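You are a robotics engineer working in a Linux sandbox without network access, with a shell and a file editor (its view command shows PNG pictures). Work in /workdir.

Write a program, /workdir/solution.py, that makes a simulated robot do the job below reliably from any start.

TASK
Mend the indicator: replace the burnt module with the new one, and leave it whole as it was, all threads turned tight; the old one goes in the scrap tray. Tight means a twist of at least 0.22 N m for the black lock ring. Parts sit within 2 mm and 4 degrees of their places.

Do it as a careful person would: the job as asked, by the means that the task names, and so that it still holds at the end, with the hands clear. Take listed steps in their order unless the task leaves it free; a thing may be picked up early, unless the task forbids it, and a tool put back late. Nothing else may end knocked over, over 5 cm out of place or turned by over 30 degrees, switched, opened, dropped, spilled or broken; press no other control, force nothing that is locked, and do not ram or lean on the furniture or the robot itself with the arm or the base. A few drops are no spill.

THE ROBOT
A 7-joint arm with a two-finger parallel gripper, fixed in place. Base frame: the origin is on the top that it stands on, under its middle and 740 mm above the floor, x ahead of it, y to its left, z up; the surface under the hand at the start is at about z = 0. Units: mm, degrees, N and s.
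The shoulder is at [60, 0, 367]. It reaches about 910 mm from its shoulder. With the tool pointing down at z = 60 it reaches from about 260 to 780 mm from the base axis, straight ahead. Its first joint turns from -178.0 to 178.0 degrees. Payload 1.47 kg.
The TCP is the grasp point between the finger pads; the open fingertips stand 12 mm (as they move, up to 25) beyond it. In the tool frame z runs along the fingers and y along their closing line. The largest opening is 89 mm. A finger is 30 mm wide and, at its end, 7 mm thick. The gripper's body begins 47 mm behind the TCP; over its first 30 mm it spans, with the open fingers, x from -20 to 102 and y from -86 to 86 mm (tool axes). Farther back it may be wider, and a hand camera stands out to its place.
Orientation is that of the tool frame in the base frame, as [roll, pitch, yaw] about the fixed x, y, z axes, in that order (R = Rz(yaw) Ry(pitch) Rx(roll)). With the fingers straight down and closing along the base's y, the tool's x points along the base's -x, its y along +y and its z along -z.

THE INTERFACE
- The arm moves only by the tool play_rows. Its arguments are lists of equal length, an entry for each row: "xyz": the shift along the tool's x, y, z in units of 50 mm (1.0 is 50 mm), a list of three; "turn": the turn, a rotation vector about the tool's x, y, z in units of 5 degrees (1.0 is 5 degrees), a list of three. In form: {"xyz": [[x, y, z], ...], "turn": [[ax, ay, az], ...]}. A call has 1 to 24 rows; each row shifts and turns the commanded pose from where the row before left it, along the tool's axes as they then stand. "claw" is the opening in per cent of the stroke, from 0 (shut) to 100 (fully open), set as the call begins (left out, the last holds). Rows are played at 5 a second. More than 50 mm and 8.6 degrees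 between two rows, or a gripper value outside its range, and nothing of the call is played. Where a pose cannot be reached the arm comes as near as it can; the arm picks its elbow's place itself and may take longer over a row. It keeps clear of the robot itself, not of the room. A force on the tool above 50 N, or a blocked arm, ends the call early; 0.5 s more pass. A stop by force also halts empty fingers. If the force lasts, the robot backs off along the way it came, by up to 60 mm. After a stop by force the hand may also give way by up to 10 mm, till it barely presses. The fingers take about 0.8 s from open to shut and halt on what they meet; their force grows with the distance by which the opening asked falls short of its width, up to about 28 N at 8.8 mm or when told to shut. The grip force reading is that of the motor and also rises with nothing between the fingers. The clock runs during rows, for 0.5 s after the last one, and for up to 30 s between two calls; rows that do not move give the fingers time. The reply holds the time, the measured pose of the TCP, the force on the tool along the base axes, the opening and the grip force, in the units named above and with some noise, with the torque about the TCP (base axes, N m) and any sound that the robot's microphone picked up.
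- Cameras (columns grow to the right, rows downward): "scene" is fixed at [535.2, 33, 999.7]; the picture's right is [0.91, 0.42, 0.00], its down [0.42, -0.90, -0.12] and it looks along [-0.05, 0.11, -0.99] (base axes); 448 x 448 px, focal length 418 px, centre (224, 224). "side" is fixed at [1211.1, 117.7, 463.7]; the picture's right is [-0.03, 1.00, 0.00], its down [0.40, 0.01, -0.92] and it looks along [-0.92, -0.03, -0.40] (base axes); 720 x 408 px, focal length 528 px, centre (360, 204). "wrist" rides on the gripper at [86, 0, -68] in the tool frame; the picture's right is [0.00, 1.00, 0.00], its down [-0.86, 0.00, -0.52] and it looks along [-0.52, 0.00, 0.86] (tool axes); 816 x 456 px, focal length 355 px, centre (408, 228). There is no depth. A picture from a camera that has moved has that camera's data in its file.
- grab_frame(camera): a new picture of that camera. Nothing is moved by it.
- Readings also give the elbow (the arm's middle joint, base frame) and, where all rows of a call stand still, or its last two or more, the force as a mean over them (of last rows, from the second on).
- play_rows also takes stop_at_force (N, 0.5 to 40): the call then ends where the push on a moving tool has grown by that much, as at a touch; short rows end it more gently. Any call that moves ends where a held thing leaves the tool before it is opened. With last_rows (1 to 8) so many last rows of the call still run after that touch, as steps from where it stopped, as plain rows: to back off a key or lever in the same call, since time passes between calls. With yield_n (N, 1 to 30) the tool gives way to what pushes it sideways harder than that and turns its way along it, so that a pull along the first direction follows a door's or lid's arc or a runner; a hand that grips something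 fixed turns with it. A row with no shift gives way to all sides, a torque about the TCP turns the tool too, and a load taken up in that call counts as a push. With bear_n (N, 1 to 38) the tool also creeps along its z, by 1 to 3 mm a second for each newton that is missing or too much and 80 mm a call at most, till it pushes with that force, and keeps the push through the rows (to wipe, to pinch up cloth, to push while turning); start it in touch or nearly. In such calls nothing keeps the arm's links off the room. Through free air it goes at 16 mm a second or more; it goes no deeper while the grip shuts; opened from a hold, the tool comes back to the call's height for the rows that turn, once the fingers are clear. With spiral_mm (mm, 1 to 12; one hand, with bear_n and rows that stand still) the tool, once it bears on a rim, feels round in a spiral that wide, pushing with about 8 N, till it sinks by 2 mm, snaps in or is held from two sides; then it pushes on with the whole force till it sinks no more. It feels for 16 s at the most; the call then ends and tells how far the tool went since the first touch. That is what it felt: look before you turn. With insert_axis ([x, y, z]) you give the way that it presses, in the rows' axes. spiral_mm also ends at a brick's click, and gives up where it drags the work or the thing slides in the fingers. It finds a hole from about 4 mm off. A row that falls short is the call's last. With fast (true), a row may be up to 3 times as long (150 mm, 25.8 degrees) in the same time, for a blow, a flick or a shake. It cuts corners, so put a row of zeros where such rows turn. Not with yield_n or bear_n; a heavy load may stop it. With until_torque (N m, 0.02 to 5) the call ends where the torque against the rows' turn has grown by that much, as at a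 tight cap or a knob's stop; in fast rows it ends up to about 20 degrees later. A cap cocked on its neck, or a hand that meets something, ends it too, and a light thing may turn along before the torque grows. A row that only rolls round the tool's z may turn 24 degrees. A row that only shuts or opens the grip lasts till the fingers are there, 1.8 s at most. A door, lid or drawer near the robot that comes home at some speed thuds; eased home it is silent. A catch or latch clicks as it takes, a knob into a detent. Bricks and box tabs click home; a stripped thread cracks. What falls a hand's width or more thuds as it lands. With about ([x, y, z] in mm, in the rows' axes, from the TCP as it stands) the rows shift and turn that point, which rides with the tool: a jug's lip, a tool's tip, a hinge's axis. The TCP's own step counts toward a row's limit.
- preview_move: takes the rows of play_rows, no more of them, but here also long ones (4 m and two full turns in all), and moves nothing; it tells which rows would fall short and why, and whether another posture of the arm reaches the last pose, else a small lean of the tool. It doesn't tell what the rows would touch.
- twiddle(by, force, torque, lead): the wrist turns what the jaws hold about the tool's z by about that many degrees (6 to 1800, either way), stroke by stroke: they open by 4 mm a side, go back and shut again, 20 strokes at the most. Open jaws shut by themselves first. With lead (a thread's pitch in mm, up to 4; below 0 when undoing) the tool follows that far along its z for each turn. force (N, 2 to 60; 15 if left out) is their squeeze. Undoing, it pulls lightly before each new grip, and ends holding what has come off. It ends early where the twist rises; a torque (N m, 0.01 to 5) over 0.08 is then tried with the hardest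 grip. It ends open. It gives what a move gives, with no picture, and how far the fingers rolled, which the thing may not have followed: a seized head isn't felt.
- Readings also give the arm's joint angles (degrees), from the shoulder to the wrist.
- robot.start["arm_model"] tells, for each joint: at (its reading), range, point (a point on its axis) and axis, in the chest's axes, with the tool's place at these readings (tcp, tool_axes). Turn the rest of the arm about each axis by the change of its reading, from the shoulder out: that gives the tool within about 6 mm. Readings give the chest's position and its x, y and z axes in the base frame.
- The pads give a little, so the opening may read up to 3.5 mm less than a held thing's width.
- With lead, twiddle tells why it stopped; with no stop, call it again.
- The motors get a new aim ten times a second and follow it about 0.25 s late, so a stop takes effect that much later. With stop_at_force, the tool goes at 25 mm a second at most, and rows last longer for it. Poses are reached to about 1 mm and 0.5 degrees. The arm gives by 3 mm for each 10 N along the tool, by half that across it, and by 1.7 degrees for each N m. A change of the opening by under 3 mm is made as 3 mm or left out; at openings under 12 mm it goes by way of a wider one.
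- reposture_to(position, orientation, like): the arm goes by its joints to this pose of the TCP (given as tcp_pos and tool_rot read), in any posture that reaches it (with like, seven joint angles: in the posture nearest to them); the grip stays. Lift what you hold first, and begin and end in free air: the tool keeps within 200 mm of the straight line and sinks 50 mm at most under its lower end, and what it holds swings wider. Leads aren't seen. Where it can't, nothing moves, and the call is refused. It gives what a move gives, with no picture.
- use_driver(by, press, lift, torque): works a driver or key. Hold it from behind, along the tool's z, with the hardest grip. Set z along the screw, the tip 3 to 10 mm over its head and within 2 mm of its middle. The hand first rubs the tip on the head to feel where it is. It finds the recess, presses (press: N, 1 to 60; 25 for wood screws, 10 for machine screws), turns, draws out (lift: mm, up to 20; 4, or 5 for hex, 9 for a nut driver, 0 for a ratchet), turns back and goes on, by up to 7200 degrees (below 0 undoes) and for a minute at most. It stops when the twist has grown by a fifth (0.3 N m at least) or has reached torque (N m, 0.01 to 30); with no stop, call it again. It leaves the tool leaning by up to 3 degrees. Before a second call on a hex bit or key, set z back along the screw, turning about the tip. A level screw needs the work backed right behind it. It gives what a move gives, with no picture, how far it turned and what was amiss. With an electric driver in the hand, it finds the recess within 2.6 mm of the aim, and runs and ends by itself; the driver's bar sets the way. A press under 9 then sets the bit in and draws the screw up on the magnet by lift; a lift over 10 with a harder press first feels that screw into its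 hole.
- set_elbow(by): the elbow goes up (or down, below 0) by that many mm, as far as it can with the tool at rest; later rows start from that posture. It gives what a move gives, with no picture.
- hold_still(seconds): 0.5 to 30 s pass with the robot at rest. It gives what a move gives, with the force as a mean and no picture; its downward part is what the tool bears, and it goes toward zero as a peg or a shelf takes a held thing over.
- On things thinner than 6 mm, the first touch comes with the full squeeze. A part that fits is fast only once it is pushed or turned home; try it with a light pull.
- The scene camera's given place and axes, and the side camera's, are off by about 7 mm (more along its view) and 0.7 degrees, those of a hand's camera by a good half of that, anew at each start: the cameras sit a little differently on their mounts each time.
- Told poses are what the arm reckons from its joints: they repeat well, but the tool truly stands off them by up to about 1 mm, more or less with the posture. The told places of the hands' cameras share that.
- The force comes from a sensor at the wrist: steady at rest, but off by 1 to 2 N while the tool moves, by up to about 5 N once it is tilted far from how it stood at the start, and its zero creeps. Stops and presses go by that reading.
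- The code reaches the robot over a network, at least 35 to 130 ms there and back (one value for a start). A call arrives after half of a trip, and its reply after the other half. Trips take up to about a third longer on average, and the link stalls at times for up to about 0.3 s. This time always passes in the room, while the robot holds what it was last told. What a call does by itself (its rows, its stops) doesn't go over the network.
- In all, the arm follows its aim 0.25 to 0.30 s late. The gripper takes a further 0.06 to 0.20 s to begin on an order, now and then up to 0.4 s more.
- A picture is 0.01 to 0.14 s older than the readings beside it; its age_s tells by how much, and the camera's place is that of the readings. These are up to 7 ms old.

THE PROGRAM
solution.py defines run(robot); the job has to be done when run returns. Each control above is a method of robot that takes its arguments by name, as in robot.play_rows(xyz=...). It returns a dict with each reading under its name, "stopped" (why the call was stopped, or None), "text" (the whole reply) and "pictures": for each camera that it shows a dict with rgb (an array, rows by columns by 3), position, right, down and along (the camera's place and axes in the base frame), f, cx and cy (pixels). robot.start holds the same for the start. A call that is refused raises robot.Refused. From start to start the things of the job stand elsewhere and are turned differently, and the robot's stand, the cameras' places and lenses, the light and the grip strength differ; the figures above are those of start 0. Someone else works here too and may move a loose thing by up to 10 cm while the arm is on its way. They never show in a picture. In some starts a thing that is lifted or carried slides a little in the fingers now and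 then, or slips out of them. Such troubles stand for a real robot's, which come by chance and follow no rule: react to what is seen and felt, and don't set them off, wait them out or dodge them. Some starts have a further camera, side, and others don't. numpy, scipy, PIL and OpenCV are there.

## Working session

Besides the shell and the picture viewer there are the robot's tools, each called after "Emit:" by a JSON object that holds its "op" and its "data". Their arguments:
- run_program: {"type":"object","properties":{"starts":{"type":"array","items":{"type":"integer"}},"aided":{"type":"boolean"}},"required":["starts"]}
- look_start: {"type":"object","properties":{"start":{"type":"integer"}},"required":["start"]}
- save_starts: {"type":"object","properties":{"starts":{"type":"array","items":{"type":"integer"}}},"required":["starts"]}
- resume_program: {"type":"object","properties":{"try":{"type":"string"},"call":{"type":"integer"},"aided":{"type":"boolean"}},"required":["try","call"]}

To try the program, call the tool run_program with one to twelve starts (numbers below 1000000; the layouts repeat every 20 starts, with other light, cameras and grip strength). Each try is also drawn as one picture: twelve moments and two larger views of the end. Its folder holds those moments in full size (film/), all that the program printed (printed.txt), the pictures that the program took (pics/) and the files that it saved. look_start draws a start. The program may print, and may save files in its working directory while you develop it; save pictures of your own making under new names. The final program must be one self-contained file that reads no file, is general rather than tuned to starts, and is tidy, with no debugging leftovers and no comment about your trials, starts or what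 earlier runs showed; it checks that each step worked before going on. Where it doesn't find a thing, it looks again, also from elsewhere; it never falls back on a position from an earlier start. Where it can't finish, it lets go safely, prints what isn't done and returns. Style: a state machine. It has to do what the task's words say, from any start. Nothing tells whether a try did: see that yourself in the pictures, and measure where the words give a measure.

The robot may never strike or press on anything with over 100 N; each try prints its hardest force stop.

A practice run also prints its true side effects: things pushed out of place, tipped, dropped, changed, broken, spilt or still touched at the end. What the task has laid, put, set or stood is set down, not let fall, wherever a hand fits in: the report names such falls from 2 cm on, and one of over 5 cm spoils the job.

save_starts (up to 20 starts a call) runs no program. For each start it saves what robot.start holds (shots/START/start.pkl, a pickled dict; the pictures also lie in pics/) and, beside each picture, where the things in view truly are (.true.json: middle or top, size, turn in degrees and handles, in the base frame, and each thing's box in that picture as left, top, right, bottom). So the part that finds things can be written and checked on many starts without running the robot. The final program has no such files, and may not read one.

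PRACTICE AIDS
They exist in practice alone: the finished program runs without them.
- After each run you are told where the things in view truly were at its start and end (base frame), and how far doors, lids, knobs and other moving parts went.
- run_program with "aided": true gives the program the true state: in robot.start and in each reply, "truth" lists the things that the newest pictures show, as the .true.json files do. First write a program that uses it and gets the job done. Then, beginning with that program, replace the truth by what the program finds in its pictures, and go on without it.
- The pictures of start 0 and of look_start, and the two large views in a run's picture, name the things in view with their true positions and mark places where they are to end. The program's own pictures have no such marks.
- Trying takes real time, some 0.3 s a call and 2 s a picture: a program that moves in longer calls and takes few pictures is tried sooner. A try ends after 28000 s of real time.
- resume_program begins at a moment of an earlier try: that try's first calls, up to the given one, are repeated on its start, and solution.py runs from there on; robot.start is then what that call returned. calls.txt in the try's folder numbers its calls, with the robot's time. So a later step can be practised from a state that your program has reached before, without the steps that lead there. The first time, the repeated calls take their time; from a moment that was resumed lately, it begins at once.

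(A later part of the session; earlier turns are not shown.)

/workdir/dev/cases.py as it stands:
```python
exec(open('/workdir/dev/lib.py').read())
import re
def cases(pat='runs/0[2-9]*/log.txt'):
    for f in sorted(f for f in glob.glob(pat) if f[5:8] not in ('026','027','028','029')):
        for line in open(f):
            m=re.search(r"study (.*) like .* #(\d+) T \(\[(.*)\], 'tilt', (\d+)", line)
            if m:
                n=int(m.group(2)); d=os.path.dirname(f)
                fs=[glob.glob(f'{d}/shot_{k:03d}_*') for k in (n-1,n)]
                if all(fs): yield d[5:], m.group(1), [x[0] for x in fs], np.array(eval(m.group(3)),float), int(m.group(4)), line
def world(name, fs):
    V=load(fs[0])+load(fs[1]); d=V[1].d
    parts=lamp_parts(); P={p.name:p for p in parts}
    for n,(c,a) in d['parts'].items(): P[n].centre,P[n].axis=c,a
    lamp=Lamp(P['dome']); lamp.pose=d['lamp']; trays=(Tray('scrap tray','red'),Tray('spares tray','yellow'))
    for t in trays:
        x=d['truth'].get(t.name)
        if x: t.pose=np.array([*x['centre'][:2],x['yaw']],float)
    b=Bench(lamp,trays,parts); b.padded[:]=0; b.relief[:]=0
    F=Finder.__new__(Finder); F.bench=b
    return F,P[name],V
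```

```bash
cd /workdir && cat src/c_shape.py src/d_bench.py
```

```text
# ---------------------------------------------------------------- the parts

class Shape:
    """A round body, given by its cross-section: (radius, height) corners, anticlockwise from its foot.

    Its own frame has the origin halfway up its axis. marks are circles drawn on its ends."""

    def __init__(self, section, marks=()):
        self.corners = np.array(section, float)
        self.radius, self.height = self.corners.max(axis=0)
        self.corners[:, 1] -= self.height / 2
        self.marks = [(r, z - self.height / 2) for r, z in marks]
        sides = np.roll(self.corners, -1, axis=0) - self.corners
        self.normals = sides[:, ::-1] * [1.0, -1.0] / np.linalg.norm(sides, axis=1, keepdims=True)
        self.solid = np.zeros((int(self.height * 8) + 17, int(self.radius * 8) + 9), np.uint8)
        cv2.fillPoly(self.solid, [np.round((self.corners + [0, self.height / 2 + 1]) * 8).astype(np.int32)], 1)
        self.hull = np.array([r * direction(angle) + z * UP for r, z in self.corners for angle in range(0, 360, 20)])

    def depth(self, axis):
        """How far the body reaches below its middle."""
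        return -float((self.hull @ frame(axis)[2]).min())

    def contains(self, points):
        column = np.minimum(np.hypot(points[..., 0], points[..., 1]) * 8 + 0.5, self.solid.shape[1] - 1)
        row = np.clip((points[..., 2] + self.height / 2 + 1) * 8 + 0.5, 0, self.solid.shape[0] - 1)
        return self.solid[row.astype(int), column.astype(int)] > 0

    def hides(self, eye, points):
        """Which points the body hides from eye."""
        way = eye - points
        way /= np.linalg.norm(way, axis=1, keepdims=True)
        size = np.hypot(self.radius, self.height / 2)
        depth = np.maximum(np.linspace(-size, size, 48) - (points * way).sum(axis=1, keepdims=True), 0.0)
        return self.contains(points[:, None] + depth[..., None] * way[:, None]).any(axis=1)

    def lines(self, eye, spacing=1.3):
        """The outline, rims and marks that show from eye, as points and tangents."""
        away, facing = np.hypot(eye[0], eye[1]) + 1e-6, np.arctan2(eye[1], eye[0])
        found = []

        def add(r, z, angle, normal, tangent=None):
            r, z, angle = np.broadcast_arrays(r, z, angle + facing)
            out = np.stack([np.cos(angle), np.sin(angle), 0 * angle], axis=1)
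            points = r[:, None] * out + z[:, None] * UP
            way = out[:, [1, 0, 2]] * [-1.0, 1.0, 0.0] if tangent is None else tangent[0] * out + tangent[1] * UP
            found.append((points, way, points + 0.35 * (normal[0] * out + normal[1] * UP)))

        def circle(r):
            return np.linspace(-np.pi, np.pi, int(2 * np.pi * r / spacing), endpoint=False)

        for k, (r, z) in enumerate(self.corners):
            before, after = self.normals[k - 1], self.normals[k]
            if r > 0 and before[0] * after[1] > before[1] * after[0]:
                angle = circle(r)
                lit = [n[0] * (away * np.cos(angle) - r) + n[1] * (eye[2] - z) > 0 for n in (before, after)]
                add(r, z, angle[lit[0] | lit[1] if before @ after < 0.82 else lit[0] ^ lit[1]], before + after)
            cosine = (r - after[1] * (eye[2] - z) / after[0]) / away if after[0] > 0.01 else 1.0
            if abs(cosine) < 1:
                side = self.corners[(k + 1) % len(self.corners)] - (r, z)
                count = max(1, int(np.linalg.norm(side) * away / np.linalg.norm(eye) / spacing))
                s = (np.arange(count) + 0.5) / count
                for angle in (np.arccos(cosine), -np.arccos(cosine)):
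                    add(r + s * side[0], z + s * side[1], angle, after, side / np.linalg.norm(side))
        for r, z in self.marks:
            if (eye[2] - z) * z > 0:
                add(r, z, circle(r), (0.0, 2.0 * np.sign(z)))
        points, tangents, lifted = (np.concatenate(column) for column in zip(*found))
        seen = ~self.hides(eye, lifted)
        return points[seen], tangents[seen]


def arc(r, z, radius, steps):
    """Corners of a rounded upper edge about (r, z)."""
    return [(r + radius * np.cos(angle), z + radius * np.sin(angle)) for angle in np.linspace(0, np.pi / 2, steps)]


class Part:
    """A part of the lamp, and where it was last known to be; centre is None while that isn't on the bench.

    width is what the jaws read on it, and bite how far past its middle the fingertips reach. seat is the height of
    its foot when it is put into the lamp, and slack how far above that it is guided well enough to be let go.
    colour is a mask with the least share of the part that it covers."""

    def __init__(self, name, shape, width, bite, seat, slack, colour):
        self.name, self.shape, self.colour = name, shape, colour
        self.width, self.bite, self.seat, self.slack = width, bite, seat, slack
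        self.centre, self.axis, self.fellows = None, UP, []

    def standing(self, xy, foot):
        """Its middle when it stands upright at that level."""
        return at(xy, foot + self.shape.height / 2)

    def hull(self, centre, axis):
        return centre + self.shape.hull @ frame(axis).T

    def endwise(self, rot):
        """Whether jaws with these tool axes meet its ends."""
        return abs(self.axis @ rot[:, 1]) > 0.7

    def span(self, rot):
        """The least and the most that it measures between jaws with these tool axes."""
        return (self.shape.height, self.shape.height + 1.0) if self.endwise(rot) else (self.width, 2.0 * self.shape.radius)

    def top(self, points, margin):
        if self.centre is None:
            return np.zeros(len(points))
        reach = apart(self.hull(self.centre, self.axis), self.centre).max()
        return (apart(points, self.centre) < reach + margin) * (self.centre[2] + self.shape.depth(-self.axis))

    def screens(self, centre):
        """The other parts that are near enough to hide some of it."""
        return [other for other in self.fellows if other.centre is not None
                and apart(other.centre, centre) < self.shape.radius + other.shape.radius + 15.0
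                and other.centre[2] + other.shape.height / 2 > centre[2] - self.shape.height / 2]

    def lines(self, view, centre, rot, spacing=1.3):
        """The points and tangents that show in a view, in its own frame."""
        points, tangents = self.shape.lines((view.eye - centre) @ rot, spacing)
        for other in self.screens(centre):
            axes = frame(other.axis)
            clear = ~other.shape.hides((view.eye - other.centre) @ axes, (centre + points @ rot.T - other.centre) @ axes)
            points, tangents = points[clear], tangents[clear]
        return points, tangents

    def scan(self, view, centre, axis, reach):
        """The best match within reach of centre, at the same height: its score and its place."""
        rot, scale = frame(axis), view.scale(centre)
        points, tangents = self.lines(view, centre, rot, max(1.3, 2.5 / scale))
        score, shift = view.scan(centre + points @ rot.T, tangents @ rot.T, reach * scale)
        return score, view.cast(view.project(centre) + shift, centre[2])

    def fit(self, views, centre, axis, spread, reaches=(6, 4, 3, 2.5, 2, 1.5, 1.5), axes=np.eye(3)):
        """Refines a pose; spread limits its shift along and its turn about each of axes."""
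        rest = frame(axis)

        def pose(values):
            return centre + axes @ values[:3], turned(axes @ values[3:]) @ rest

        def place(values, view, points):
            middle, rot = pose(values)
            return middle + points @ rot.T

        middle, rot = pose(align(views, lambda values, view: self.lines(view, *pose(values)), place, spread, reaches))
        return middle, rot[:, 2]

    def marked_foot(self, view, centre, axis):
        """Whether the yellow mark that belongs on its top shows on what this pose takes for its foot."""
        foot = centre - self.shape.height / 2 * axis
        return (view.eye - foot) @ axis < 0.0 and view.sample(view.colours['yellow'], view.project(foot)[None, None])[0, 0] > 0.5

    def likeness(self, view, centre, axis):
        """How well the picture shows the part in this pose, from 0 to 1."""
        score = self.scan(view, centre, axis, 0.0)[0]
        whole = view.cover(self.hull(centre, axis))
        if score <= 0.0 or not whole.any():
            return 0.0
        bare = whole.copy()
        for other in self.screens(centre):
            bare &= ~view.cover(other.hull(other.centre, other.axis))
        if self.shape.marks and self.marked_foot(view, centre, axis):
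            score *= 0.7
        name, least = self.colour
        return score * min(1.0, view.colours[name][bare if bare.sum() > 0.15 * whole.sum() else whole].mean() / least)


def lamp_parts():
    module = [(0, 0), (11, 0), (11, 13.4), (0, 13.4)]
    reflector = Shape([(14.3, 0), (17.7, 0), (17.7, 18), (15.1, 18), (15.1, 24), (14, 24), (7.2, 15.4), (14.3, 15)])
    diffuser = Shape([(15.6, 0), (17.8, 0), (17.8, 12.5), (15.1, 15.7), (0, 15.7), (0, 7), (15.6, 7)])
    dome = Shape([(19, 0), (24.5, 0), *arc(23.5, 2.3, 1.0, 4), (21.1, 3.3), *arc(11.1, 33, 10.0, 8),
                  (0, 43), (0, 41), (12, 41), (19, 33)])
    ring = Shape([(25.1, 0), (28.7, 0), (28.7, 16), (21.7, 16), (21.7, 12), (25.1, 12)])
    parts = (Part('new module', Shape(module, [(5.3, 13.4)]), 22.0, 0.7, 44.0, 1.5, ('pale', 0.15)),
             Part('burnt module', Shape(module), 22.0, 0.7, 44.0, 1.5, ('dark', 0.5)),
             Part('reflector', reflector, 35.3, 6.0, 44.0, 2.5, ('pale', 0.1)),
             Part('diffuser', diffuser, 35.7, 4.9, 62.0, 2.5, ('pale', 0.85)),
             Part('dome', dome, 42.0, 7.5, 44.0, 2.5, ('amber', 0.4)),
             Part('lock ring', ring, 57.6, 6.0, 40.0, 24.0, ('dark', 0.25)))
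    for part in parts:
        part.fellows = [other for other in parts if other is not part]
    return parts


# ---------------------------------------------------------------- the bench

def rectangle(half, z):
    """Points and tangents along the sides of a level rectangle."""
    points, tangents = [], []
    for k, side in product((0, 1), (-1.0, 1.0)):
        along, across = np.eye(3)[k], np.eye(3)[1 - k]
        steps = np.arange(4.0 - half[k], half[k] - 3.9, 2.5)
        points.append(steps[:, None] * along + side * half[1 - k] * across + z * UP)
        tangents.append(np.tile(along, (len(steps), 1)))
    return np.vstack(points), np.vstack(tangents)


class Fixture:
    """A thing that stands flat on the table; pose is its x, y and yaw.

    It is sought where a patch of its colour has about the right size, and told by its edges."""

    def __init__(self, name, colour):
        self.name, self.colour, self.pose = name, colour, None

    @staticmethod
    def place(pose, points):
        return at(pose, 0.0) + points @ turned(pose[2] * UP).T

    @staticmethod
    def local(pose, points):
        return (points - at(pose, 0.0)) @ turned(pose[2] * UP)

    def inside(self, points, half, margin=0.0):
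        return np.all(np.abs(self.local(self.pose, points)[..., :2]) < np.add(half, margin), axis=-1)

    def match(self, view, pose, reach):
        """The best match within reach of pose: its score and its pose."""
        points, tangents = self.lines(self.local(pose, view.eye))
        middle = at(pose, 16.0)
        score, shift = view.scan(self.place(pose, points), tangents @ turned(pose[2] * UP).T, reach * view.scale(middle))
        return score, np.append(view.cast(view.project(middle) + shift, middle[2])[:2], pose[2])

    def refine(self, view, pose):
        pose = align([view], lambda values, _: self.lines(self.local(values, view.eye)),
                     lambda values, _, points: self.place(values, points), (4.0, 4.0, 3.0), (4, 3, 2, 2), pose)
        return self.match(view, pose, 0.0)[0], pose

    def spot(self, view):
        """The score and the pose of the best match anywhere in the view."""
        found = [(0.0, None)]
        for middle in view.patches(view.colours[self.colour], *self.PATCH):
            rough = view.coarse if view.scale(middle) > 1.3 else view
            trials = [self.match(rough, np.append(middle[:2], yaw), self.REACH) for yaw in range(0, 180, 3)]
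            found.append(self.refine(view, max(trials, key=first)[1]))
        return max(found, key=first)


class Lamp(Fixture):
    """The indicator's fixed part: a plate with two clamps that hold the threaded base."""

    HALF, PATCH, REACH = (70.0, 45.0), (70.0, 700.0, 3200.0), 14.0
    STACK = Shape([(0, 0), (30, 0), (30, 52), (22, 52), (22, 88), (0, 88)])
    DECK, TIGHT = 44.0, 35.0

    def __init__(self, dome):
        super().__init__('indicator', 'amber')
        self.dome = dome
        rim = np.array([direction(angle) for angle in range(0, 360, 24)])
        bolts = [(at(xy, 14.5) + 3.5 * rim, np.cross(UP, rim)) for xy in product((-60.0, 60.0), (-35.0, 35.0))]
        self.plate = [np.vstack(column) for column in zip(rectangle(self.HALF, 12.0), *bolts)]
        self.hull = np.array([*product((-72.0, 72.0), (-47.0, 47.0), (0.0, 15.0)), *product((-63.0, 63.0), (-26.0, 26.0), (48.0,))])

    def lines(self, eye):
        """The edges of the plate, its bolts and the upper part of the dome."""
        stack, dome = self.STACK.height / 2 * UP, self.dome.standing((0.0, 0.0), self.dome.seat)
        clear = ~self.STACK.hides(eye - stack, self.plate[0] - stack)
        points, tangents = self.dome.shape.lines(eye - dome, 2.0)
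        upper = points[:, 2] > -9.0
        return np.vstack([self.plate[0][clear], dome + points[upper]]), np.vstack([self.plate[1][clear], tangents[upper]])

    def top(self, points, margin):
        away = apart(points, self.pose) - margin
        return np.select([away < 13.0, away < 26.0, self.inside(points, (63.0, 11.0), margin), self.inside(points, self.HALF, margin)],
                         [48.0, self.DECK, 28.0, 12.0])

    def calibrate(self, views, mount, reaches):
        """Fits the camera's mount and the lamp's pose to all views; gives the mount and the middle score."""
        def lines(values, view):
            view.remount(values[:6])
            return self.lines(self.local(values[6:], view.eye))

        def place(values, view, points):
            view.remount(values[:6])
            return self.place(values[6:], points)

        values = align(views, lines, place, (5, 5, 5, 0.5, 0.5, 0.5, 9, 9, 3), reaches, np.append(mount, self.pose))
        self.pose = values[6:]
        for view in views:
            view.remount(values[:6])
        return values[:6], np.median([self.match(view, self.pose, 0.0)[0] for view in views])


class Tray(Fixture):
    HALF, PATCH, REACH = (55.0, 50.0), (12.0, 2000.0, 17000.0), 36.0
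    FLOOR, RIM, WALL = 4.0, 20.0, 3.0
    hull = np.array([*product((-57.0, 57.0), (-52.0, 52.0), (0.0, 21.0))])

    def lines(self, eye):
        return rectangle(self.HALF, self.RIM)

    def top(self, points, margin):
        return np.select([self.inside(points, self.HALF, -self.WALL - margin), self.inside(points, self.HALF, margin)],
                         [self.FLOOR, self.RIM])

    def follow(self, view):
        """Takes the tray's pose from a view; tells whether it shows there."""
        if self.pose is not None and self.match(view, self.pose, 1.5)[0] > 0.55:
            return True
        score, pose = self.spot(view)
        if score > 0.55:
            self.pose = pose
        return score > 0.55


class Bench:
    """How high things stand on the table: those that are known by their shapes, all else as a relief.

    blocked lists places where a load met something that wasn't known."""

    CELL, UNSEEN = 10.0, 280.0
    STAND = (np.array([-160.0, -120.0]), np.array([135.0, 215.0]), 100.0)

    def __init__(self, lamp, trays, parts):
        self.lamp, self.trays, self.parts = lamp, trays, parts
        self.grid = np.stack(np.meshgrid(np.arange(-400.0, 1101.0, self.CELL), np.arange(-1000.0, 1001.0, self.CELL),
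                                         indexing='ij'), axis=-1)
        self.relief = np.full(self.grid.shape[:2], self.UNSEEN)
        self.padded, self.blocked = self.relief.copy(), []

    @property
    def fixtures(self):
        return [fixture for fixture in (self.lamp, *self.trays) if fixture.pose is not None]

    def covers(self, view, fixtures, without=None):
        """A mask of these fixtures and of the parts whose places are known."""
        hulls = [fixture.place(fixture.pose, fixture.hull) for fixture in fixtures]
        hulls += [part.hull(part.centre, part.axis) for part in self.parts if part.centre is not None and part is not without]
        masks = [view.cover(hull) for hull in hulls if view.sees(hull).any()]
        return ndimage.binary_dilation(np.any(masks, axis=0), iterations=5) if masks else np.zeros(view.rgb.shape[:2], bool)

    def carve(self, view):
        """Lowers the relief to the lowest level through which the view shows the mat or a known thing."""
        clear = ndimage.binary_opening((view.colours['mat'] > 0) | self.covers(view, self.fixtures), iterations=3)
        for level in np.arange(0.0, self.UNSEEN, 20.0):
            points = at(self.grid, level)
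            free = (self.relief > level) & (view.sample(clear.astype(np.float32), view.project(points)) > 0.99)
            free[free] = view.sees(points[free])
            self.relief[free] = level
        self.padded = ndimage.maximum_filter(self.relief, 3)

    def rise(self, points, margin=0.0):
        """The relief at points; the cells next to theirs count too unless margin is slight."""
        cells = np.round((points[..., :2] - self.grid[0, 0]) / self.CELL).astype(int)
        relief = self.padded if margin > 2.0 else self.relief
        return relief[tuple(np.clip(cells, 0, np.subtract(relief.shape, 1)).T)]

    def top(self, points, margin=0.0, without=None):
        """The height of what stands at points, or within margin of them."""
        low, high, height = self.STAND
        stand = np.all((points[:, :2] > low - margin) & (points[:, :2] < high + margin), axis=1) * height
        things = [thing.top(points, margin) for thing in (*self.fixtures, *self.parts) if thing is not without]
        return np.max([self.rise(points, margin), stand, *things], axis=0)

    def floor(self, xy, without=None, margin=0.0):
        return self.top(at(xy, 0.0)[None], margin, without)[0]

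    def in_the_open(self, part, xy):
        """Whether a part at xy has nothing next to it."""
        return self.floor(xy, part, part.shape.radius + 2.0) <= Tray.FLOOR

    def admits(self, part, centre, axis):
        """Whether a part can lie so: neither sunk in the lamp nor, outside it, in the place of another."""
        hull = part.hull(centre, axis)
        taken = apart(centre, self.lamp.pose) > 10.0 and any(apart(other.centre, centre) < 6.0 for other in part.screens(centre))
        return not taken and (np.minimum(self.lamp.top(hull, -3.5), Lamp.DECK) - hull[:, 2]).max() < 4.0

    def resting(self, part, xy):
        """The middle of a part that has come down upright at xy."""
        return part.standing(xy, part.seat if apart(xy, self.lamp.pose) < 10.0 else self.floor(xy, part))

    def free_spots(self, near, roomy=False):
        """Places with bare mat all round them: the handiest first, or the roomiest."""
        points = at(self.grid.reshape(-1, 2), 0.0)
        bare = np.all([self.top(points, 3.0) <= 0.0, *(apart(points, place) > 20.0 for place in self.blocked)], axis=0)
        room = ndimage.distance_transform_edt(bare.reshape(self.relief.shape)).ravel() * self.CELL
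        cost = (apart(points, self.lamp.pose) + 0.3 * apart(points, near) + 3.0 * np.maximum(90.0 - room, 0.0)
                + 3.0 * np.maximum(np.abs(apart(points, SHOULDER) - 500.0) - 100.0, 0.0) - 8.0 * roomy * np.minimum(room, 140.0))
        return [points[k] for k in np.argsort(cost) if room[k] > 55.0][:200]

    def strays(self, view, part):
        """Where the view shows something small that isn't accounted for."""
        plain = sum(view.colours[name] for name in ('mat', 'yellow', 'red')) > 0
        foreign = ndimage.binary_opening(~plain & ~self.covers(view, [self.lamp], part))
        return [middle for middle in view.patches(foreign, 10.0, 120.0, 5000.0) if view.sees(middle) and self.rise(middle) < 50.0]
```

```bash
cd /workdir && cat src/e_hand.py src/f_find.py
```

```text
# ---------------------------------------------------------------- the hand

@cache
def finger_points(width, tip=None):
    return box_points(finger_boxes(width, tip or fingertip(width)), 7.5)


def righting(lean):
    """The pitch at which a part stands upright whose axis is lean in the tool frame; there is none if it is held by its ends."""
    return float(np.degrees(np.arctan2(lean[0], -lean[2]))) if abs(lean[1]) < 0.7 else np.inf


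class Hand:
    """Takes the gripper and its load about, clear of all that stands on the bench.

    offset and lean are the middle and the axis of the load in the tool frame; barred lists poses that the arm failed to take."""

    CRUISE, PITCHES = 55.0, (-30.0, 55.0)

    def __init__(self, arm, bench):
        self.arm, self.bench = arm, bench
        self.load = self.offset = self.lean = None
        self.barred = []

    def load_pose(self):
        return self.arm.pos + self.arm.rot @ self.offset, self.arm.rot @ self.lean

    def hold(self, part, centre, axis):
        arm = self.arm
        self.load, self.offset, self.lean = part, (centre - arm.pos) @ arm.rot, axis @ arm.rot
        arm.held_width, part.centre = arm.width, None

    def lose(self):
        """Notes that the load lies somewhere under the hand."""
        self.load.centre, self.load.axis = self.bench.resting(self.load, self.load_pose()[0]), UP
        self.load = self.arm.held_width = None

    def outline(self):
        """Points of the fingers and the load, in the tool frame."""
        fingers = finger_points(self.arm.width)
        return fingers if self.load is None else np.vstack([fingers, self.load.hull(self.offset, self.lean)])

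    def room(self, points, pos, rot, margin, without=None):
        """How far points of the tool frame are above what stands within margin of them."""
        world = pos + points @ rot.T
        return (world[:, 2] - self.bench.top(world, margin, without)).min()

    def safe_level(self, poses):
        """The lowest height at which the hand may pass through poses."""
        points, level = np.vstack([BODY, self.outline()]), 0.0
        for pos, heading, pitch in poses:
            world = at(pos, 0.0) + points @ attitude(heading, pitch).T
            level = max(level, (np.maximum(self.bench.top(world, 10.0) + 12.0, self.CRUISE) - world[:, 2]).max())
        return level

    def above(self, pos, heading, pitch):
        """The lowest place over pos that is safe even if the arm misses it by a little."""
        return at(pos, max(pos[2], self.safe_level([(pos + 4.0 * direction(way), heading, pitch) for way in (45, 135, 225, 315)])))

    def attainable(self, pos, heading, pitch):
        """Whether the arm can come down to a pose from a safe height."""
        return all(apart(pos, place) > 15.0 or abs(wrap(heading - way)) + abs(pitch - slant) > 12.0 for place, way, slant in self.barred) \
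            and within_reach(self.above(pos, heading, pitch), heading, pitch)

    def rise(self, level):
        arm = self.arm
        if level > arm.pos[2] + 1.0:
            arm.move(at(arm.pos, level), arm.heading, arm.pitch, step=15.0)

    def way_level(self, start, end):
        return self.safe_level([start, *route(start, end, 12.0)])

    def travel(self, pos, heading, pitch):
        """Goes up as far as the way needs, across and down."""
        arm = self.arm
        level = self.way_level(arm.pose, (pos, heading, pitch))
        self.rise(level)
        arm.move(at(pos, max(level, pos[2])), heading, pitch)
        if level > pos[2] + 1.0:
            arm.move(pos, heading, pitch, step=15.0)

    def hover(self, pos, heading, pitch):
        """Goes to pos, or as little above it as is safe; by way of the lamp to unfold the arm or to spare it a climb."""
        arm, lamp = self.arm, self.bench.lamp.pose
        pos = self.above(pos, heading, pitch)
        if np.linalg.norm([*(arm.pos - pos), wrap(arm.heading - heading), arm.pitch - pitch]) < 2.0:
            return
        goal, hub = (pos, heading, pitch), (self.above(at(lamp, 0.0), radial(lamp), 0.0), radial(lamp), 0.0)
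        climb = self.way_level(arm.pose, goal) - max(self.way_level(arm.pose, hub), self.way_level(hub, goal))
        if arm.skew > 32.0 or climb > 60.0:
            self.travel(*hub)
        if arm.skew > 28.0:
            arm.unfold(radial(lamp))
        self.travel(*goal)
        if np.linalg.norm(arm.pos - pos) > 6.0:
            self.barred.append(goal)
            raise Trouble('the arm does not get there')

    def vantage(self, point, distance, wish, shun=None):
        """A free pose that points at point from about that distance, with a heading near wish and unlike shun."""
        options = product(range(-180, 180, 15), range(-30, 41, 10))
        for swing, pitch in sorted(options, key=lambda option: abs(option[0]) + 9.0 * abs(option[1])):
            heading = wish + swing
            pos = point - distance * attitude(heading, pitch)[:, 2]
            if within_reach(pos, heading, pitch) and (shun is None or abs(wrap(heading - shun)) > 35.0):
                free = self.above(pos, heading, pitch)
                if free[2] < pos[2] + 60.0 and self.attainable(pos, heading, pitch):
                    return free, heading, pitch
        raise Trouble('there is no way to look there')

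    def grips(self, part, wish):
        """Ways to take a part, as cost, heading and pitch: the cheapest lets it be set down most nearly upright.

        One that lies on its side may also be taken by its ends, which merely gets it out of a tight place."""
        flat = abs(part.axis[2]) > np.cos(np.radians(6.0))
        for heading in wish + np.arange(-180.0, 180.0, 15.0) if flat else bearing(part.axis) + np.array([0.0, 180.0]):
            square = righting(part.axis @ attitude(heading))
            for pitch in (*range(-30, 51, 10), *([] if flat or not -30.0 < square < 50.0 else [square])):
                needed = righting(part.axis @ attitude(heading, pitch))
                possible = np.clip(needed, *self.PITCHES)
                yield abs(wrap(heading - wish)) / 8.0 + abs(pitch) + 1.2 * abs(possible) + 3.0 * abs(needed - possible), heading, pitch
        if abs(part.axis[2]) < 0.2:
            for side, pitch in product((-90.0, 90.0), range(-30, 51, 10)):
                yield 1000.0 + abs(pitch), bearing(part.axis) + side, pitch

    def grip_pose(self, part, wish):
        """A free pose and an opening to take a part with; where room is short, higher up or off the fingers' middle."""
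        tip, options = fingertip(part.width), []
        for cost, heading, pitch in self.grips(part, wish):
            rot = attitude(heading, pitch)
            bite = part.bite if part.axis @ rot[:, 2] < -0.8 else 6.0
            lifts = np.arange(0.0, 11.0 if part.endwise(rot) else 7.0, 2.0)
            for lift, gap, shift in product(lifts, (14.0, 7.0), (0.0, -5.0, 5.0, -10.0, 10.0)):
                pos = part.centre + rot @ (shift, 0.0, bite - tip) + lift * UP
                options.append((cost + 2.0 * lift - gap + 10.0 * abs(shift), pos, heading, pitch, part.span(rot)[1] + gap))
        for _, pos, heading, pitch, opening in sorted(options, key=first):
            rot = attitude(heading, pitch)
            if within_reach(pos, heading, pitch) and self.room(finger_points(opening, tip), pos, rot, 1.5, part) > 0.8 \
                    and self.room(BODY, pos, rot, 8.0) > 8.0 and self.attainable(pos, heading, pitch):
                return pos, heading, pitch, opening
        raise Hemmed('the fingers do not get at it')

    def put_pose(self, spots, wish):
        """A free pose at which the load stands on one of spots, which are ranked."""
        upright = np.clip(np.nan_to_num(righting(self.lean), posinf=0.0), *self.PITCHES)
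        outline, fingers = self.outline(), finger_points(2.0 * self.load.shape.radius + 14.0)
        options = product(range(len(spots)), range(-90, 91, 30), (0, -10, 10, -20, 20), (10.0, 3.0))
        for rank, swing, slant, margin in sorted(options, key=lambda option: np.abs(option) @ (1.0, 0.5, 25.0, -50.0)):
            spot, heading, pitch = spots[rank], wish + swing, upright + slant
            rot = attitude(heading, pitch)
            pos = at(spot - rot @ self.offset, self.bench.floor(spot) - (outline @ rot[2]).min())
            if within_reach(pos, heading, pitch) and self.room(fingers, pos, rot, margin) > -1.0 \
                    and self.room(BODY, pos, rot, 10.0) > 10.0 and self.attainable(pos, heading, pitch):
                return pos, heading, pitch
        raise Trouble('there is no room to set it down')

    def reach_in(self, pos, heading, pitch):
        """Lowers the open fingers round a part."""
        arm = self.arm
        self.hover(pos, heading, pitch)
        if arm.feel(pos + 1.5 * UP - arm.pos, 5.0, 4.0):
            raise Trouble('the fingers land on something')
        arm.settle(pos, heading, pitch)

    def squeeze(self, part):
        self.arm.shut()
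        width, (least, most) = self.arm.width, part.span(self.arm.rot)
        if not least - 3.0 < width < most + 2.0:
            self.arm.open(width + 10.0)
            raise Trouble(f'the fingers shut at {width:.0f} mm')

    def lower(self, pos, heading, pitch):
        """Lowers the load till it touches; tells whether that is where it should."""
        arm = self.arm
        self.hover(pos, heading, pitch)
        touched = arm.feel((pos[2] + 7.0 - arm.pos[2]) * UP, 4.0, 4.0) or arm.feel(-14.0 * UP, 3.0, 1.0)
        return touched and arm.pos[2] < pos[2] + 8.0

    def release(self):
        arm, part = self.arm, self.load
        part.centre, part.axis = self.load_pose()
        self.load = None
        arm.open(2.0 * part.shape.radius + 14.0)
        self.clear()

    def clear(self):
        self.rise(self.safe_level([self.arm.pose]))


# ---------------------------------------------------------------- finding things

def leaning_axes():
    """Directions some 20 degrees apart, all but the vertical ones."""
    counts = {15: 6, 30: 10, 50: 14, 70: 17, 90: 18, 110: 17, 130: 14, 150: 10, 165: 6}
    return [direction(heading, lean) for lean, count in counts.items() for heading in np.linspace(0.0, 360.0, count, endpoint=False)]


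def likeliest(finds):
    """The best of some (likeness, centre, axis); a close call goes to one that is upright."""
    return max(finds, key=lambda find: find[0] + 0.04 * (tilt(find[2]) < 10.0))


class Finder:
    """Finds the fixtures and the parts; where a thing does not show, it looks from elsewhere."""

    SURE, LIKELY, DOUBTFUL = 0.64, 0.48, 0.4
    FLAT, UPRIGHT = (1.0, 1.0, 0.01, 0.01, 0.01, 0.01), (2.0, 2.0, 2.0, 0.01, 0.01, 0.01)
    FIRM, LOOSE = (2.0, 2.0, 1.0, 2.0, 2.0, 2.0), (5.0, 5.0, 8.0, 10.0, 10.0, 10.0)
    SLID = (0.01, 0.3, 3.0, 0.01, 0.01, 0.01)
    FINE = (3, 2.5, 2, 1.5, 1.5)

    def __init__(self, hand, eyes):
        self.hand, self.eyes, self.arm, self.bench = hand, eyes, hand.arm, hand.bench

    def sweep(self, pos, swings):
        """Headings that swing so far from the radial one, in the order that is nearest to hand."""
        return [radial(pos) + swing for swing in sorted(swings, reverse=wrap(self.arm.heading - radial(pos)) > 0.0)]

    def look_round(self, pos, swings):
        views = []
        for heading in self.sweep(pos, swings):
            self.arm.move(pos, heading)
            views.append(self.eyes.look())
        return views

    def first_views(self):
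        yield self.eyes.look()
        yield self.eyes.overview()
        for heading in (0.0, 50.0, -50.0, 100.0, -100.0):
            self.arm.unfold(heading)
            yield from self.look_round(self.arm.pos, (-90.0, 90.0))

    def survey(self):
        """Finds the lamp, calibrates the hand camera on it and maps its surroundings."""
        for view in self.first_views():
            score, pose = self.bench.lamp.spot(view)
            if score > 0.4 and self.calibrate(pose):
                return
            self.bench.lamp.pose = None
        raise Missing('the indicator is nowhere to be seen')

    def calibrate(self, rough):
        """Looks at the lamp from all round, from high up and from close by; tells whether all views agree."""
        lamp, eyes, swings = self.bench.lamp, self.eyes, (-100.0, -35.0, 35.0, 100.0)
        eyes.mount = np.zeros(6)
        self.arm.unfold(radial(rough))
        high = self.look_round(at(rough, HIGH), swings)
        score, lamp.pose = max((lamp.spot(view) for view in high), key=first)
        if score < 0.4:
            return False
        mount, _ = lamp.calibrate([view.coarse for view in high], eyes.mount, (12, 10, 8, 6, 4, 3))
        mount, score = lamp.calibrate(high, mount, (4, 3, 2, 2))
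        if score < 0.55:
            return False
        eyes.mount = mount
        self.take_in(*high)
        low = [self.view_of(at(lamp.pose, 60.0), 75.0, heading) for heading in self.sweep(lamp.pose, swings)]
        eyes.mount, score = lamp.calibrate(high + low, mount, (6, 4, 3, 2, 2, 1.5, 1.5))
        return score > 0.55

    def take_in(self, *views):
        for view, tray in product(views, self.bench.trays):
            tray.follow(view)
        for view in views:
            self.bench.carve(view)

    def view_of(self, point, distance, wish, shun=None):
        self.hand.hover(*self.hand.vantage(point, distance, wish, shun))
        return self.eyes.look()

    def wide_views(self, point):
        """Views of the surroundings of point, then of the whole bench."""
        lamp = self.bench.lamp.pose
        middles = [at(point, 0.0), at(lamp, 0.0), *(SHOULDER * (1, 1, 0) + 480.0 * direction(radial(lamp) + swing) for swing in (35, -35))]
        for (middle, distance), swing in product(zip(middles, (190.0, 280.0, HIGH, HIGH)), (-90.0, 90.0, 0.0)):
            try:
                pose = self.hand.vantage(middle, distance, radial(middle) + swing)
            except Trouble:
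                continue
            self.hand.hover(*pose)
            view = self.eyes.look()
            self.take_in(view)
            yield view

    def find_tray(self, tray):
        """Makes sure of a tray's pose from close by."""
        def confirmed():
            view = self.view_of(at(tray.pose, 0.0), 120.0, radial(tray.pose))
            self.take_in(view)
            return tray.follow(view)

        if tray.pose is not None and confirmed():
            return
        for view in self.wide_views(self.bench.lamp.pose if tray.pose is None else tray.pose):
            if tray.follow(view) and confirmed():
                return
        raise Missing(f'the {tray.name} is nowhere to be seen')

    def judge(self, part, views, centre, axis, spread):
        """Fits a pose to all views; gives its likeness with it, which is nil where there is no room for the part.

        With nothing near to prop it up, a part neither leans a little nor floats a little; and it is never sunk in the table."""
        centre, axis = part.fit([view.coarse for view in views], centre, axis, spread, (4, 3, 2))
        free = self.bench.in_the_open(part, centre)
        floor = self.bench.floor(centre, part) * free
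        if free and abs(axis[2]) > 0.85:
            axis, spread = np.sign(axis[2]) * UP, np.minimum(spread, self.UPRIGHT)
        centre, axis = part.fit(views, centre, axis, spread, self.FINE)
        gap = centre[2] - part.shape.depth(axis) - floor
        if gap < -2.0 or (free and 2.0 < gap < 8.0):
            centre, axis = part.fit(views, views[-1].cast(views[-1].project(centre), centre[2] - gap), axis, self.FLAT, self.FINE)
        return self.bench.admits(part, centre, axis) * np.mean([part.likeness(view, centre, axis) for view in views]), centre, axis

    def guess(self, part, views, xy, reach, count):
        """The likeliest pose near xy, on anything that stands there: on either end, or in one of count other attitudes."""
        levels = [self.bench.floor(xy, part)]
        if apart(xy, self.bench.lamp.pose) < 90.0:
            levels = {0.0, 12.0, 28.0, 54.0, 66.0, 78.0, Lamp.DECK, part.seat}

        def scan(level, axis):
            found = [part.scan(view.coarse, at(xy, level + part.shape.depth(axis)), axis, reach) for view in views]
            centre, accord = max(found, key=first)[1], 1.0 - min(apart(found[0][1], found[-1][1]), 20.0) / 60.0
            return self.bench.admits(part, centre, axis) * accord * sum(map(first, found)), centre, axis

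        standing = [scan(level, axis) for level, axis in product(levels, (UP, -UP))]
        leaning = sorted((scan(level, axis) for level, axis in product(levels, leaning_axes())), key=first, reverse=True)
        finds = [self.judge(part, views, centre, axis, self.LOOSE) for _, centre, axis in standing + leaning[:count]]
        flipped = [self.judge(part, views, centre, -axis, self.FIRM) for _, centre, axis in sorted(finds, key=first)[-3:]]
        return likeliest(finds + flipped)

    def identify(self, part, views, centre, axis):
        """The likeliest pose near a known one, with either end up. Unless that is upright and plain, all attitudes are tried."""
        starts = centre, part.scan(views[-1].coarse, centre, axis, 30.0)[1]
        best = likeliest(self.judge(part, views, start, way, self.FIRM) for start, way in product(starts, (axis, -axis)))
        if best[0] > self.SURE and max(tilt(axis), tilt(best[2])) < 5.0:
            return best
        return likeliest([best, self.guess(part, views, centre, 40.0, 36)])

    def examine(self, part, centre, axis, wish):
        """Looks closely from two sides. Gives the views, and the best likeness near centre with its pose."""
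        main = self.hand.vantage(centre, 70.0, wish)[1]
        side = main + (70.0 if wrap(main - radial(centre)) < 0.0 else -70.0)
        views = [self.view_of(centre, 70.0, side, main), self.view_of(centre, 70.0, wish)]
        for tray in self.bench.trays:
            tray.follow(views[1])
        return views, self.identify(part, views, centre, axis)

    def study(self, part, centre, axis, wish):
        """Gives close views, and the best likeness near centre with its pose. A doubtful find is looked at a second time.

        One in the open counts for more, since nothing else there could pass for it."""
        views, (score, *pose) = self.examine(part, centre, axis, wish)
        if self.DOUBTFUL < score < self.SURE:
            views, (score, *pose) = self.examine(part, *pose, wish)
        return views, (score + 0.1 * self.bench.in_the_open(part, pose[0]), *self.level(part, views, *pose))

    def level(self, part, views, centre, axis):
        """Makes a pose exact where the part plainly stands on the mat or in a tray."""
        floor = self.bench.floor(centre, part)
        if apart(centre, self.bench.lamp.pose) > 60.0 and tilt(axis) < 5.0 and abs(centre[2] - part.standing(centre, floor)[2]) < 2.0:
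            return part.standing(part.fit(views, centre, UP, self.UPRIGHT, self.FINE)[0], floor), UP
        return centre, axis

    def find(self, part, wish, astray=False):
        """Finds a part: where it was last, else among the stray things that wider views show.

        One that may have gone astray is sought further unless it shows plainly, since the lamp's own rims resemble it."""
        last, tried, enough = part.centre, [], self.SURE if astray else self.LIKELY
        views, best = self.study(part, last, part.axis, wish)
        for view in chain(views[::-1], self.wide_views(last)) if best[0] < enough else ():
            strays = [stray for stray in self.bench.strays(view, part) if all(apart(stray, other) > 15.0 for other in tried)]
            guesses = [self.guess(part, [view], stray, 22.0, 4) for stray in strays]
            for score, centre, axis in sorted(guesses, key=first, reverse=True):
                if best[0] < enough and score > 0.45 and len(tried) < 5:
                    tried.append(centre)
                    best = max(best, self.study(part, centre, axis, wish)[1], key=first)
            if best[0] >= enough:
                break
        if best[0] < self.LIKELY:
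            raise Missing(f'the {part.name} is nowhere to be seen')
        _, part.centre, part.axis = best

    def shows(self, part):
        """Whether one look from where the hand is shows a part where it was put."""
        score, centre, _ = self.judge(part, [self.eyes.look()], part.centre, part.axis, self.FLAT)
        return score > 0.55 and apart(centre, part.centre) < 3.0

    def take_hold(self, part, centre):
        """Notes a gripped part: at centre, unless it plainly shows elsewhere."""
        view, axis = self.eyes.look(), part.axis
        found, _ = part.fit([view], part.scan(view.coarse, centre, axis, 12.0)[1], axis, self.FLAT)
        moved = apart(found, centre) > 1.8 and part.likeness(view, found, axis) > part.likeness(view, centre, axis) + 0.15
        self.hand.hold(part, found if moved else centre, axis)

    def check_load(self):
        """Follows the load if it has plainly slid along the fingers."""
        view, along = self.eyes.look(), self.arm.rot[:, 2]
        part, (centre, axis) = self.hand.load, self.hand.load_pose()
        found = max((part.fit([view], centre + slide * along, axis, self.SLID, axes=self.arm.rot)[0] for slide in (-6, -3, 3, 6, 10)),
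                    key=lambda place: part.likeness(view, place, axis))
        slide = (found - centre) @ along
        if abs(slide) > 2.5 and part.likeness(view, found, axis) > part.likeness(view, centre, axis) + 0.15:
            self.hand.hold(part, centre + slide * along, axis)
```

```bash
cd /workdir && cat dev/t_seat.py; cat dev/ed.py; ls runs | tail -8
```

```text
import re,glob,collections,numpy as np
d=collections.defaultdict(list)
for f in sorted(glob.glob('runs/03*/log.txt')):
    lamp=None; seen=set()
    for line in open(f):
        m=re.search(r"cal .* score \S+ \[(.*?)\]",line)
        if m: lamp=np.array(m.group(1).split(),float)
        m=re.search(r"study (.*) like (\S+)/(\S+) n\d+ raw \[(.*?)\] tilt (\S+) .* #(\d+) T \(\[(.*)\], 'tilt', (\d+)", line)
        if m and lamp is not None:
            raw=np.array(m.group(4).split(),float); t=np.array(eval(m.group(7)))
            z={'new module':50.7,'reflector':56,'diffuser':69.85,'dome':65.5,'lock ring':48 if t[2]>45 else 43}.get(m.group(1),0)
            if abs(t[2]-z)<1 and int(m.group(8))<2 and np.linalg.norm(t[:2]-lamp[:2])<3 and (m.group(1),z) not in seen:
                seen.add((m.group(1),z)); d[m.group(1),z].append((np.linalg.norm(raw[:2]-lamp[:2]),raw[2]-z,float(m.group(5))))
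for k,v in d.items():
    v=np.array(v); print(k,len(v),*['%s %s'%(n,np.percentile(v[:,i],[0,50,90,100]).round(1)) for i,n in enumerate(('xy','dz','tilt'))])
def sub(path, old, new):
    s=open(path).read()
    assert s.count(old)==1, (path, old, s.count(old))
    open(path,'w').write(s.replace(old,new))
def between(path, a, b, new):
    s=open(path).read(); i=s.index(a); j=len(s) if b is None else s.index(b, i)
    open(path,'w').write(s[:i]+new+s[j:])
A,B,C,D,E,F,G=('src/'+n+'.py' for n in 'a_arm b_view c_shape d_bench e_hand f_find g_job'.split())
038_start307
038_start308
038_start309
038_start310
038_start311
039_start300
039_start307
039_start310
```

```bash
cd /workdir && grep -n "cal \|study new\|taken again" runs/039_start307/log.txt | head -14 | cut -c1-260; ls runs/039_start307 | head -20; cat dev/rec.py; cat dev/t_id.py
```

```text
3:  23.2   cal [-0.61  3.5  -4.91 -0.47 -0.01 -0.  ] score 0.89 [499.88 120.41  -0.25] ([500.0, 120.0, 65.0], 'tilt', 0, 'yaw', 180.0)
4:  23.2   cal [-0.26  3.44 -4.91 -0.46  0.02  0.06] score 0.94 [499.85 120.36  -0.21] ([500.0, 120.0, 65.0], 'tilt', 0, 'yaw', 180.0)
5:  39.9   cal [-1.12  2.05 -5.36 -0.26 -0.1   0.02] score 0.93 [499.92 120.35  -0.23] ([500.0, 120.0, 65.0], 'tilt', 0, 'yaw', 180.0)
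65: 309.2   study new module like 0.83/0.83 n4 raw [692.01  61.46  12.69] tilt 0.0 -> [692.01  61.46  12.69] #28 T ([692.0, 61.0, 11.0], 'tilt', 0, 'yaw', -172.0)
75: 351.8   study new module like 0.96/0.96 n4 raw [500.26 119.97  52.92] tilt 2.9 -> [500.26 119.97  52.92] #32 T ([500.0, 120.0, 51.0], 'tilt', 0, 'yaw', -159.0)
76: 351.8 !! the new module has to be taken again
87: 391.3   study new module like 0.93/0.93 n4 raw [499.81 120.61  52.67] tilt 3.0 -> [499.81 120.61  52.67] #36 T ([500.0, 121.0, 51.0], 'tilt', 0, 'yaw', -158.0)
88: 391.3 !! the new module has to be taken again
102: 446.4   study new module like 0.93/0.93 n4 raw [500.05 120.49  52.79] tilt 3.0 -> [500.05 120.49  52.79] #40 T ([500.0, 120.0, 51.0], 'tilt', 0, 'yaw', -157.0)
103: 446.4 !! the new module has to be taken again
116: 493.2   study new module like 0.93/0.93 n4 raw [499.59 120.58  52.6 ] tilt 3.2 -> [499.59 120.58  52.6 ] #44 T ([500.0, 120.0, 51.0], 'tilt', 0, 'yaw', -156.0)
117: 493.2 !! the new module has to be taken again
130: 538.5   study new module like 0.93/0.93 n4 raw [500.16 120.6   52.64] tilt 3.0 -> [500.16 120.6   52.64] #48 T ([500.0, 121.0, 51.0], 'tilt', 0, 'yaw', -156.0)
131: 538.5 !! the new module has to be taken again
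calls.txt
film
film.png
log.txt
pics
printed.txt
shot_001_survey_lockring.pkl
shot_002_survey_lockring.pkl
shot_003_survey_lockring.pkl
shot_004_survey_lockring.pkl
shot_005_survey_lockring.pkl
shot_006_survey_lockring.pkl
shot_007_survey_lockring.pkl
shot_008_survey_lockring.pkl
shot_009_survey_lockring.pkl
shot_010_unscrew_lockring.pkl
shot_011_park_lockring.pkl
shot_012_park_lockring.pkl
shot_013_pick_dome.pkl
shot_014_park_dome.pkl


# ---- development recorder (not part of the final program)
import pickle as _pk, time as _tm
np.set_printoptions(precision=2, suppress=True, linewidth=200)
_TRUE={'new module':'new module','burnt module':'burnt module','reflector':'reflector cup','diffuser':'white diffuser','dome':'amber dome','lock ring':'black lock ring'}
_S=dict(n=0, truth={}, job=None, clock=0.0, tag='', reply=None, save=True, frame=None)
def _t(part):
    t=_S['truth'].get(_TRUE[part.name]); return t and (t['centre'], 'tilt', t['tilt'], 'yaw', t['yaw'])
_LOG=open('log.txt','w')
def _log(*a): _print('%6.1f'%_S['clock'], *a, file=_LOG, flush=True)
_print=print
def print(*a): _log('!!', *a); _print('%.0f'%_S['clock'], *a)
class _Robot:
    def __init__(s, r): s.r=r; s.start=r.start; s.Refused=r.Refused
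    def __getattr__(s, name):
        f=getattr(s.r, name)
        def call(**kw):
            r=f(**kw); _S['clock']=r.get('clock', _S['clock'])
            if name=='grab_frame': _S['truth']={t['name']:t for t in r.get('truth', [])}; _S['frame']=r['pictures'][kw['camera']]
            else: _S['reply']=r
            st=r.get('stopped')
            if st and 'asked' not in st: _log('   STOP', name, st[:200], r.get('tcp_pos'), r.get('ft_force'))
            for k,v in r.items():
                if ('sound' in k or 'heard' in k) and v: _log('   SOUND', k, v)
            return r
        return call
def _wrap(cls, name, after=None, before=None):
    f=getattr(cls, name)
    def g(self, *a, **k):
        m=before(self, *a, **k) if before else None
        r=f(self, *a, **k)
        if after: after(self, r, m, *a, **k)
        return r
    setattr(cls, name, g)
def _look(self, v, m):
    _S['n']+=1; j=_S['job']; p=dict(_S['frame']); rgb=p.pop('rgb'); v.n=_S['n']
    if _S['save']:
        held=j.hand.load and (j.hand.load.name, *j.hand.load_pose())
        _pk.dump(dict(pic=p, png=cv2.imencode('.png', np.asarray(rgb))[1], eye=v.told_eye, pos=v.hand[0], rot=v.hand[1], width=v.hand[2], mount=self.mount, truth=_S['truth'], held=held,
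                      parts={q.name:(q.centre,q.axis) for q in j.parts}, lamp=j.lamp.pose), open('shot_%03d_%s.pkl'%(_S['n'], _S['tag']), 'wb'))
_wrap(Eyes, 'look', _look)
def _state(name):
    def b(j):
        p=j.agenda[0][0].name.replace(' ','') if j.agenda else ''
        _S['tag']=name+'_'+p; _log(name.upper(), p, 'q', np.round(_S['reply']['joint angles']) if _S['reply'] else '')
    _wrap(Job, name, None, b)
for _n in 'survey unscrew locate pick park scrap seat tighten verify leave'.split(): _state(_n)
_wrap(Lamp, 'calibrate', lambda s, r, m, *a: _log('  cal', r[0], 'score %.2f'%r[1], s.pose, _t(s.dome)))
_J=[]
_wrap(Finder, 'judge', lambda s, r, m, *a: _J.append(r))
def _study(s, r, m, part, *a):
    b=max(_J, key=first); _log('  study', part.name, 'like %.2f/%.2f n%d'%(max(x[0] for x in _J[:2]), b[0], len(_J)), 'raw', b[1], 'tilt %.1f'%tilt(b[2]), '->', r[1][1], '#%d'%_S['n'], 'T', _t(part)); _J.clear()
_wrap(Finder, 'examine', _study, lambda *a: _J.clear())
_wrap(Arm, 'unfold', lambda s, r, m, *a: _log('  unfold', m, '->', np.round(s.joints)), lambda s, *a: np.round(s.joints))
_wrap(Finder, 'take_hold', lambda s, r, m, part, c: _log('  hold', part.name, s.hand.load_pose()[0], 'd', s.hand.load_pose()[0]-c, 'tcp', s.arm.pos, 'h %.1f p %.1f w %.1f'%(s.arm.heading, s.arm.pitch, s.arm.width), '#%d'%_S['n'], 'T', _t(part)))
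_wrap(Finder, 'shows', lambda s, r, m, part: _log('  shows', part.name, r, '%.2f'%_J[-1][0], _J[-1][1]-part.centre, '#%d'%_S['n'], 'T', _t(part)))
_wrap(Finder, 'check_load', lambda s, r, m: _log('  load', s.hand.load_pose()[0], 'moved', s.hand.offset-m[0], 'lean %.1f>%.1f'%(righting(m[1]), righting(s.hand.lean)), 'w', s.arm.width, '#%d'%_S['n'], 'T', _t(s.hand.load)), lambda s: (s.hand.offset, s.hand.lean))
_wrap(Finder, 'find_tray', lambda s, r, m, t: _log('  tray', t.name, t.pose, 'T', (_S['truth'].get(t.name) or {}).get('centre')))
def _feel(s, r, m, shift, *a):
    h=_S['job'].hand; x=''
    if h.load is not None:
        c=h.load_pose()[0]; x='foot %.1f'%(c[2]-h.load.shape.height/2)
        if apart(c, _S['job'].lamp.pose)<5: x+=' off %s'%((c-_S['job'].home(h.load))@turned(s.heading*UP))[:2]
    _log('  feel %.1f'%shift[2], r, s.pos, 'p %.1f'%s.pitch, _S['reply']['ft_force'], x)
_wrap(Arm, 'feel', _feel)
_wrap(Job, 'turn_ring', lambda s, r, m, *a, **k: a[0]!=1.5 and _log('  turn', a, k, r, 'by %.1f'%wrap(m-s.arm.heading), s.arm.pos, _S['reply']['ft_force'], 'Tz', s.arm.twist, 'w', s.arm.width), lambda s, *a, **k: s.arm.heading)
_TW=[]
_wrap(Job, 'turn_ring', lambda s, r, m, *a, **k: a[0]==1.5 and _TW.append(s.arm.twist))
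def _yaw(s):
    s.robot.grab_frame(camera='wrist'); return _t(s.ring)
_wrap(Job, 'turn_tight', lambda s, r, m, *a: (_log('  tight', a, r, _TW, 'from', m, 'to', _yaw(s)), _TW.clear()), lambda s, *a: _yaw(s))
_HOOKS=[]
def run(robot):
    j=_S['job']=Job(_Robot(robot))
    for h in _HOOKS: h(j)
    j.run(); _log('end; setbacks', j.setbacks, 'cpu %.0f'%_tm.process_time())
exec(open('/workdir/dev/cases.py').read())
k=int(sys.argv[1]); mode=sys.argv[2]; rng=np.random.default_rng(k); out=[]
for i,(run,name,fs,c,t,line) in enumerate(cases('runs/03[0-2]*/log.txt')):
    if i%2!=k: continue
    F,p,V=world(name,fs)
    if not all(v.sees(c) for v in V): continue
    lamp=apart(c,F.bench.lamp.pose)<10
    t0=time.time()
    if mode=='near': r=F.identify(p,V,c+at(rng.normal(0,1,2),0),UP)
    elif mode=='wild':
        if lamp and i%8>1: continue
        ax=direction(rng.uniform(0,360),rng.uniform(0,180)); r=F.identify(p,V,at(c+at(rng.normal(0,8,2),0),c[2]),ax)
    elif mode=='single':
        if lamp: continue
        r=F.guess(p,V[:1],c+at(rng.normal(0,6,2),0),22.0,4)
    bad=np.linalg.norm(r[1]-c)>(2.2 if mode!='single' else 8) or abs(tilt(r[2])-t)>6
    out.append(bad)
    if bad: print(run,name,'lamp' if lamp else 'mat',os.path.basename(fs[1])[5:8],'%.2f'%r[0],r[1]-c,'tilt %.0f true %d'%(tilt(r[2]),t),'%.1fs'%(time.time()-t0),flush=True)
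print(mode,sum(out),'of',len(out))
```

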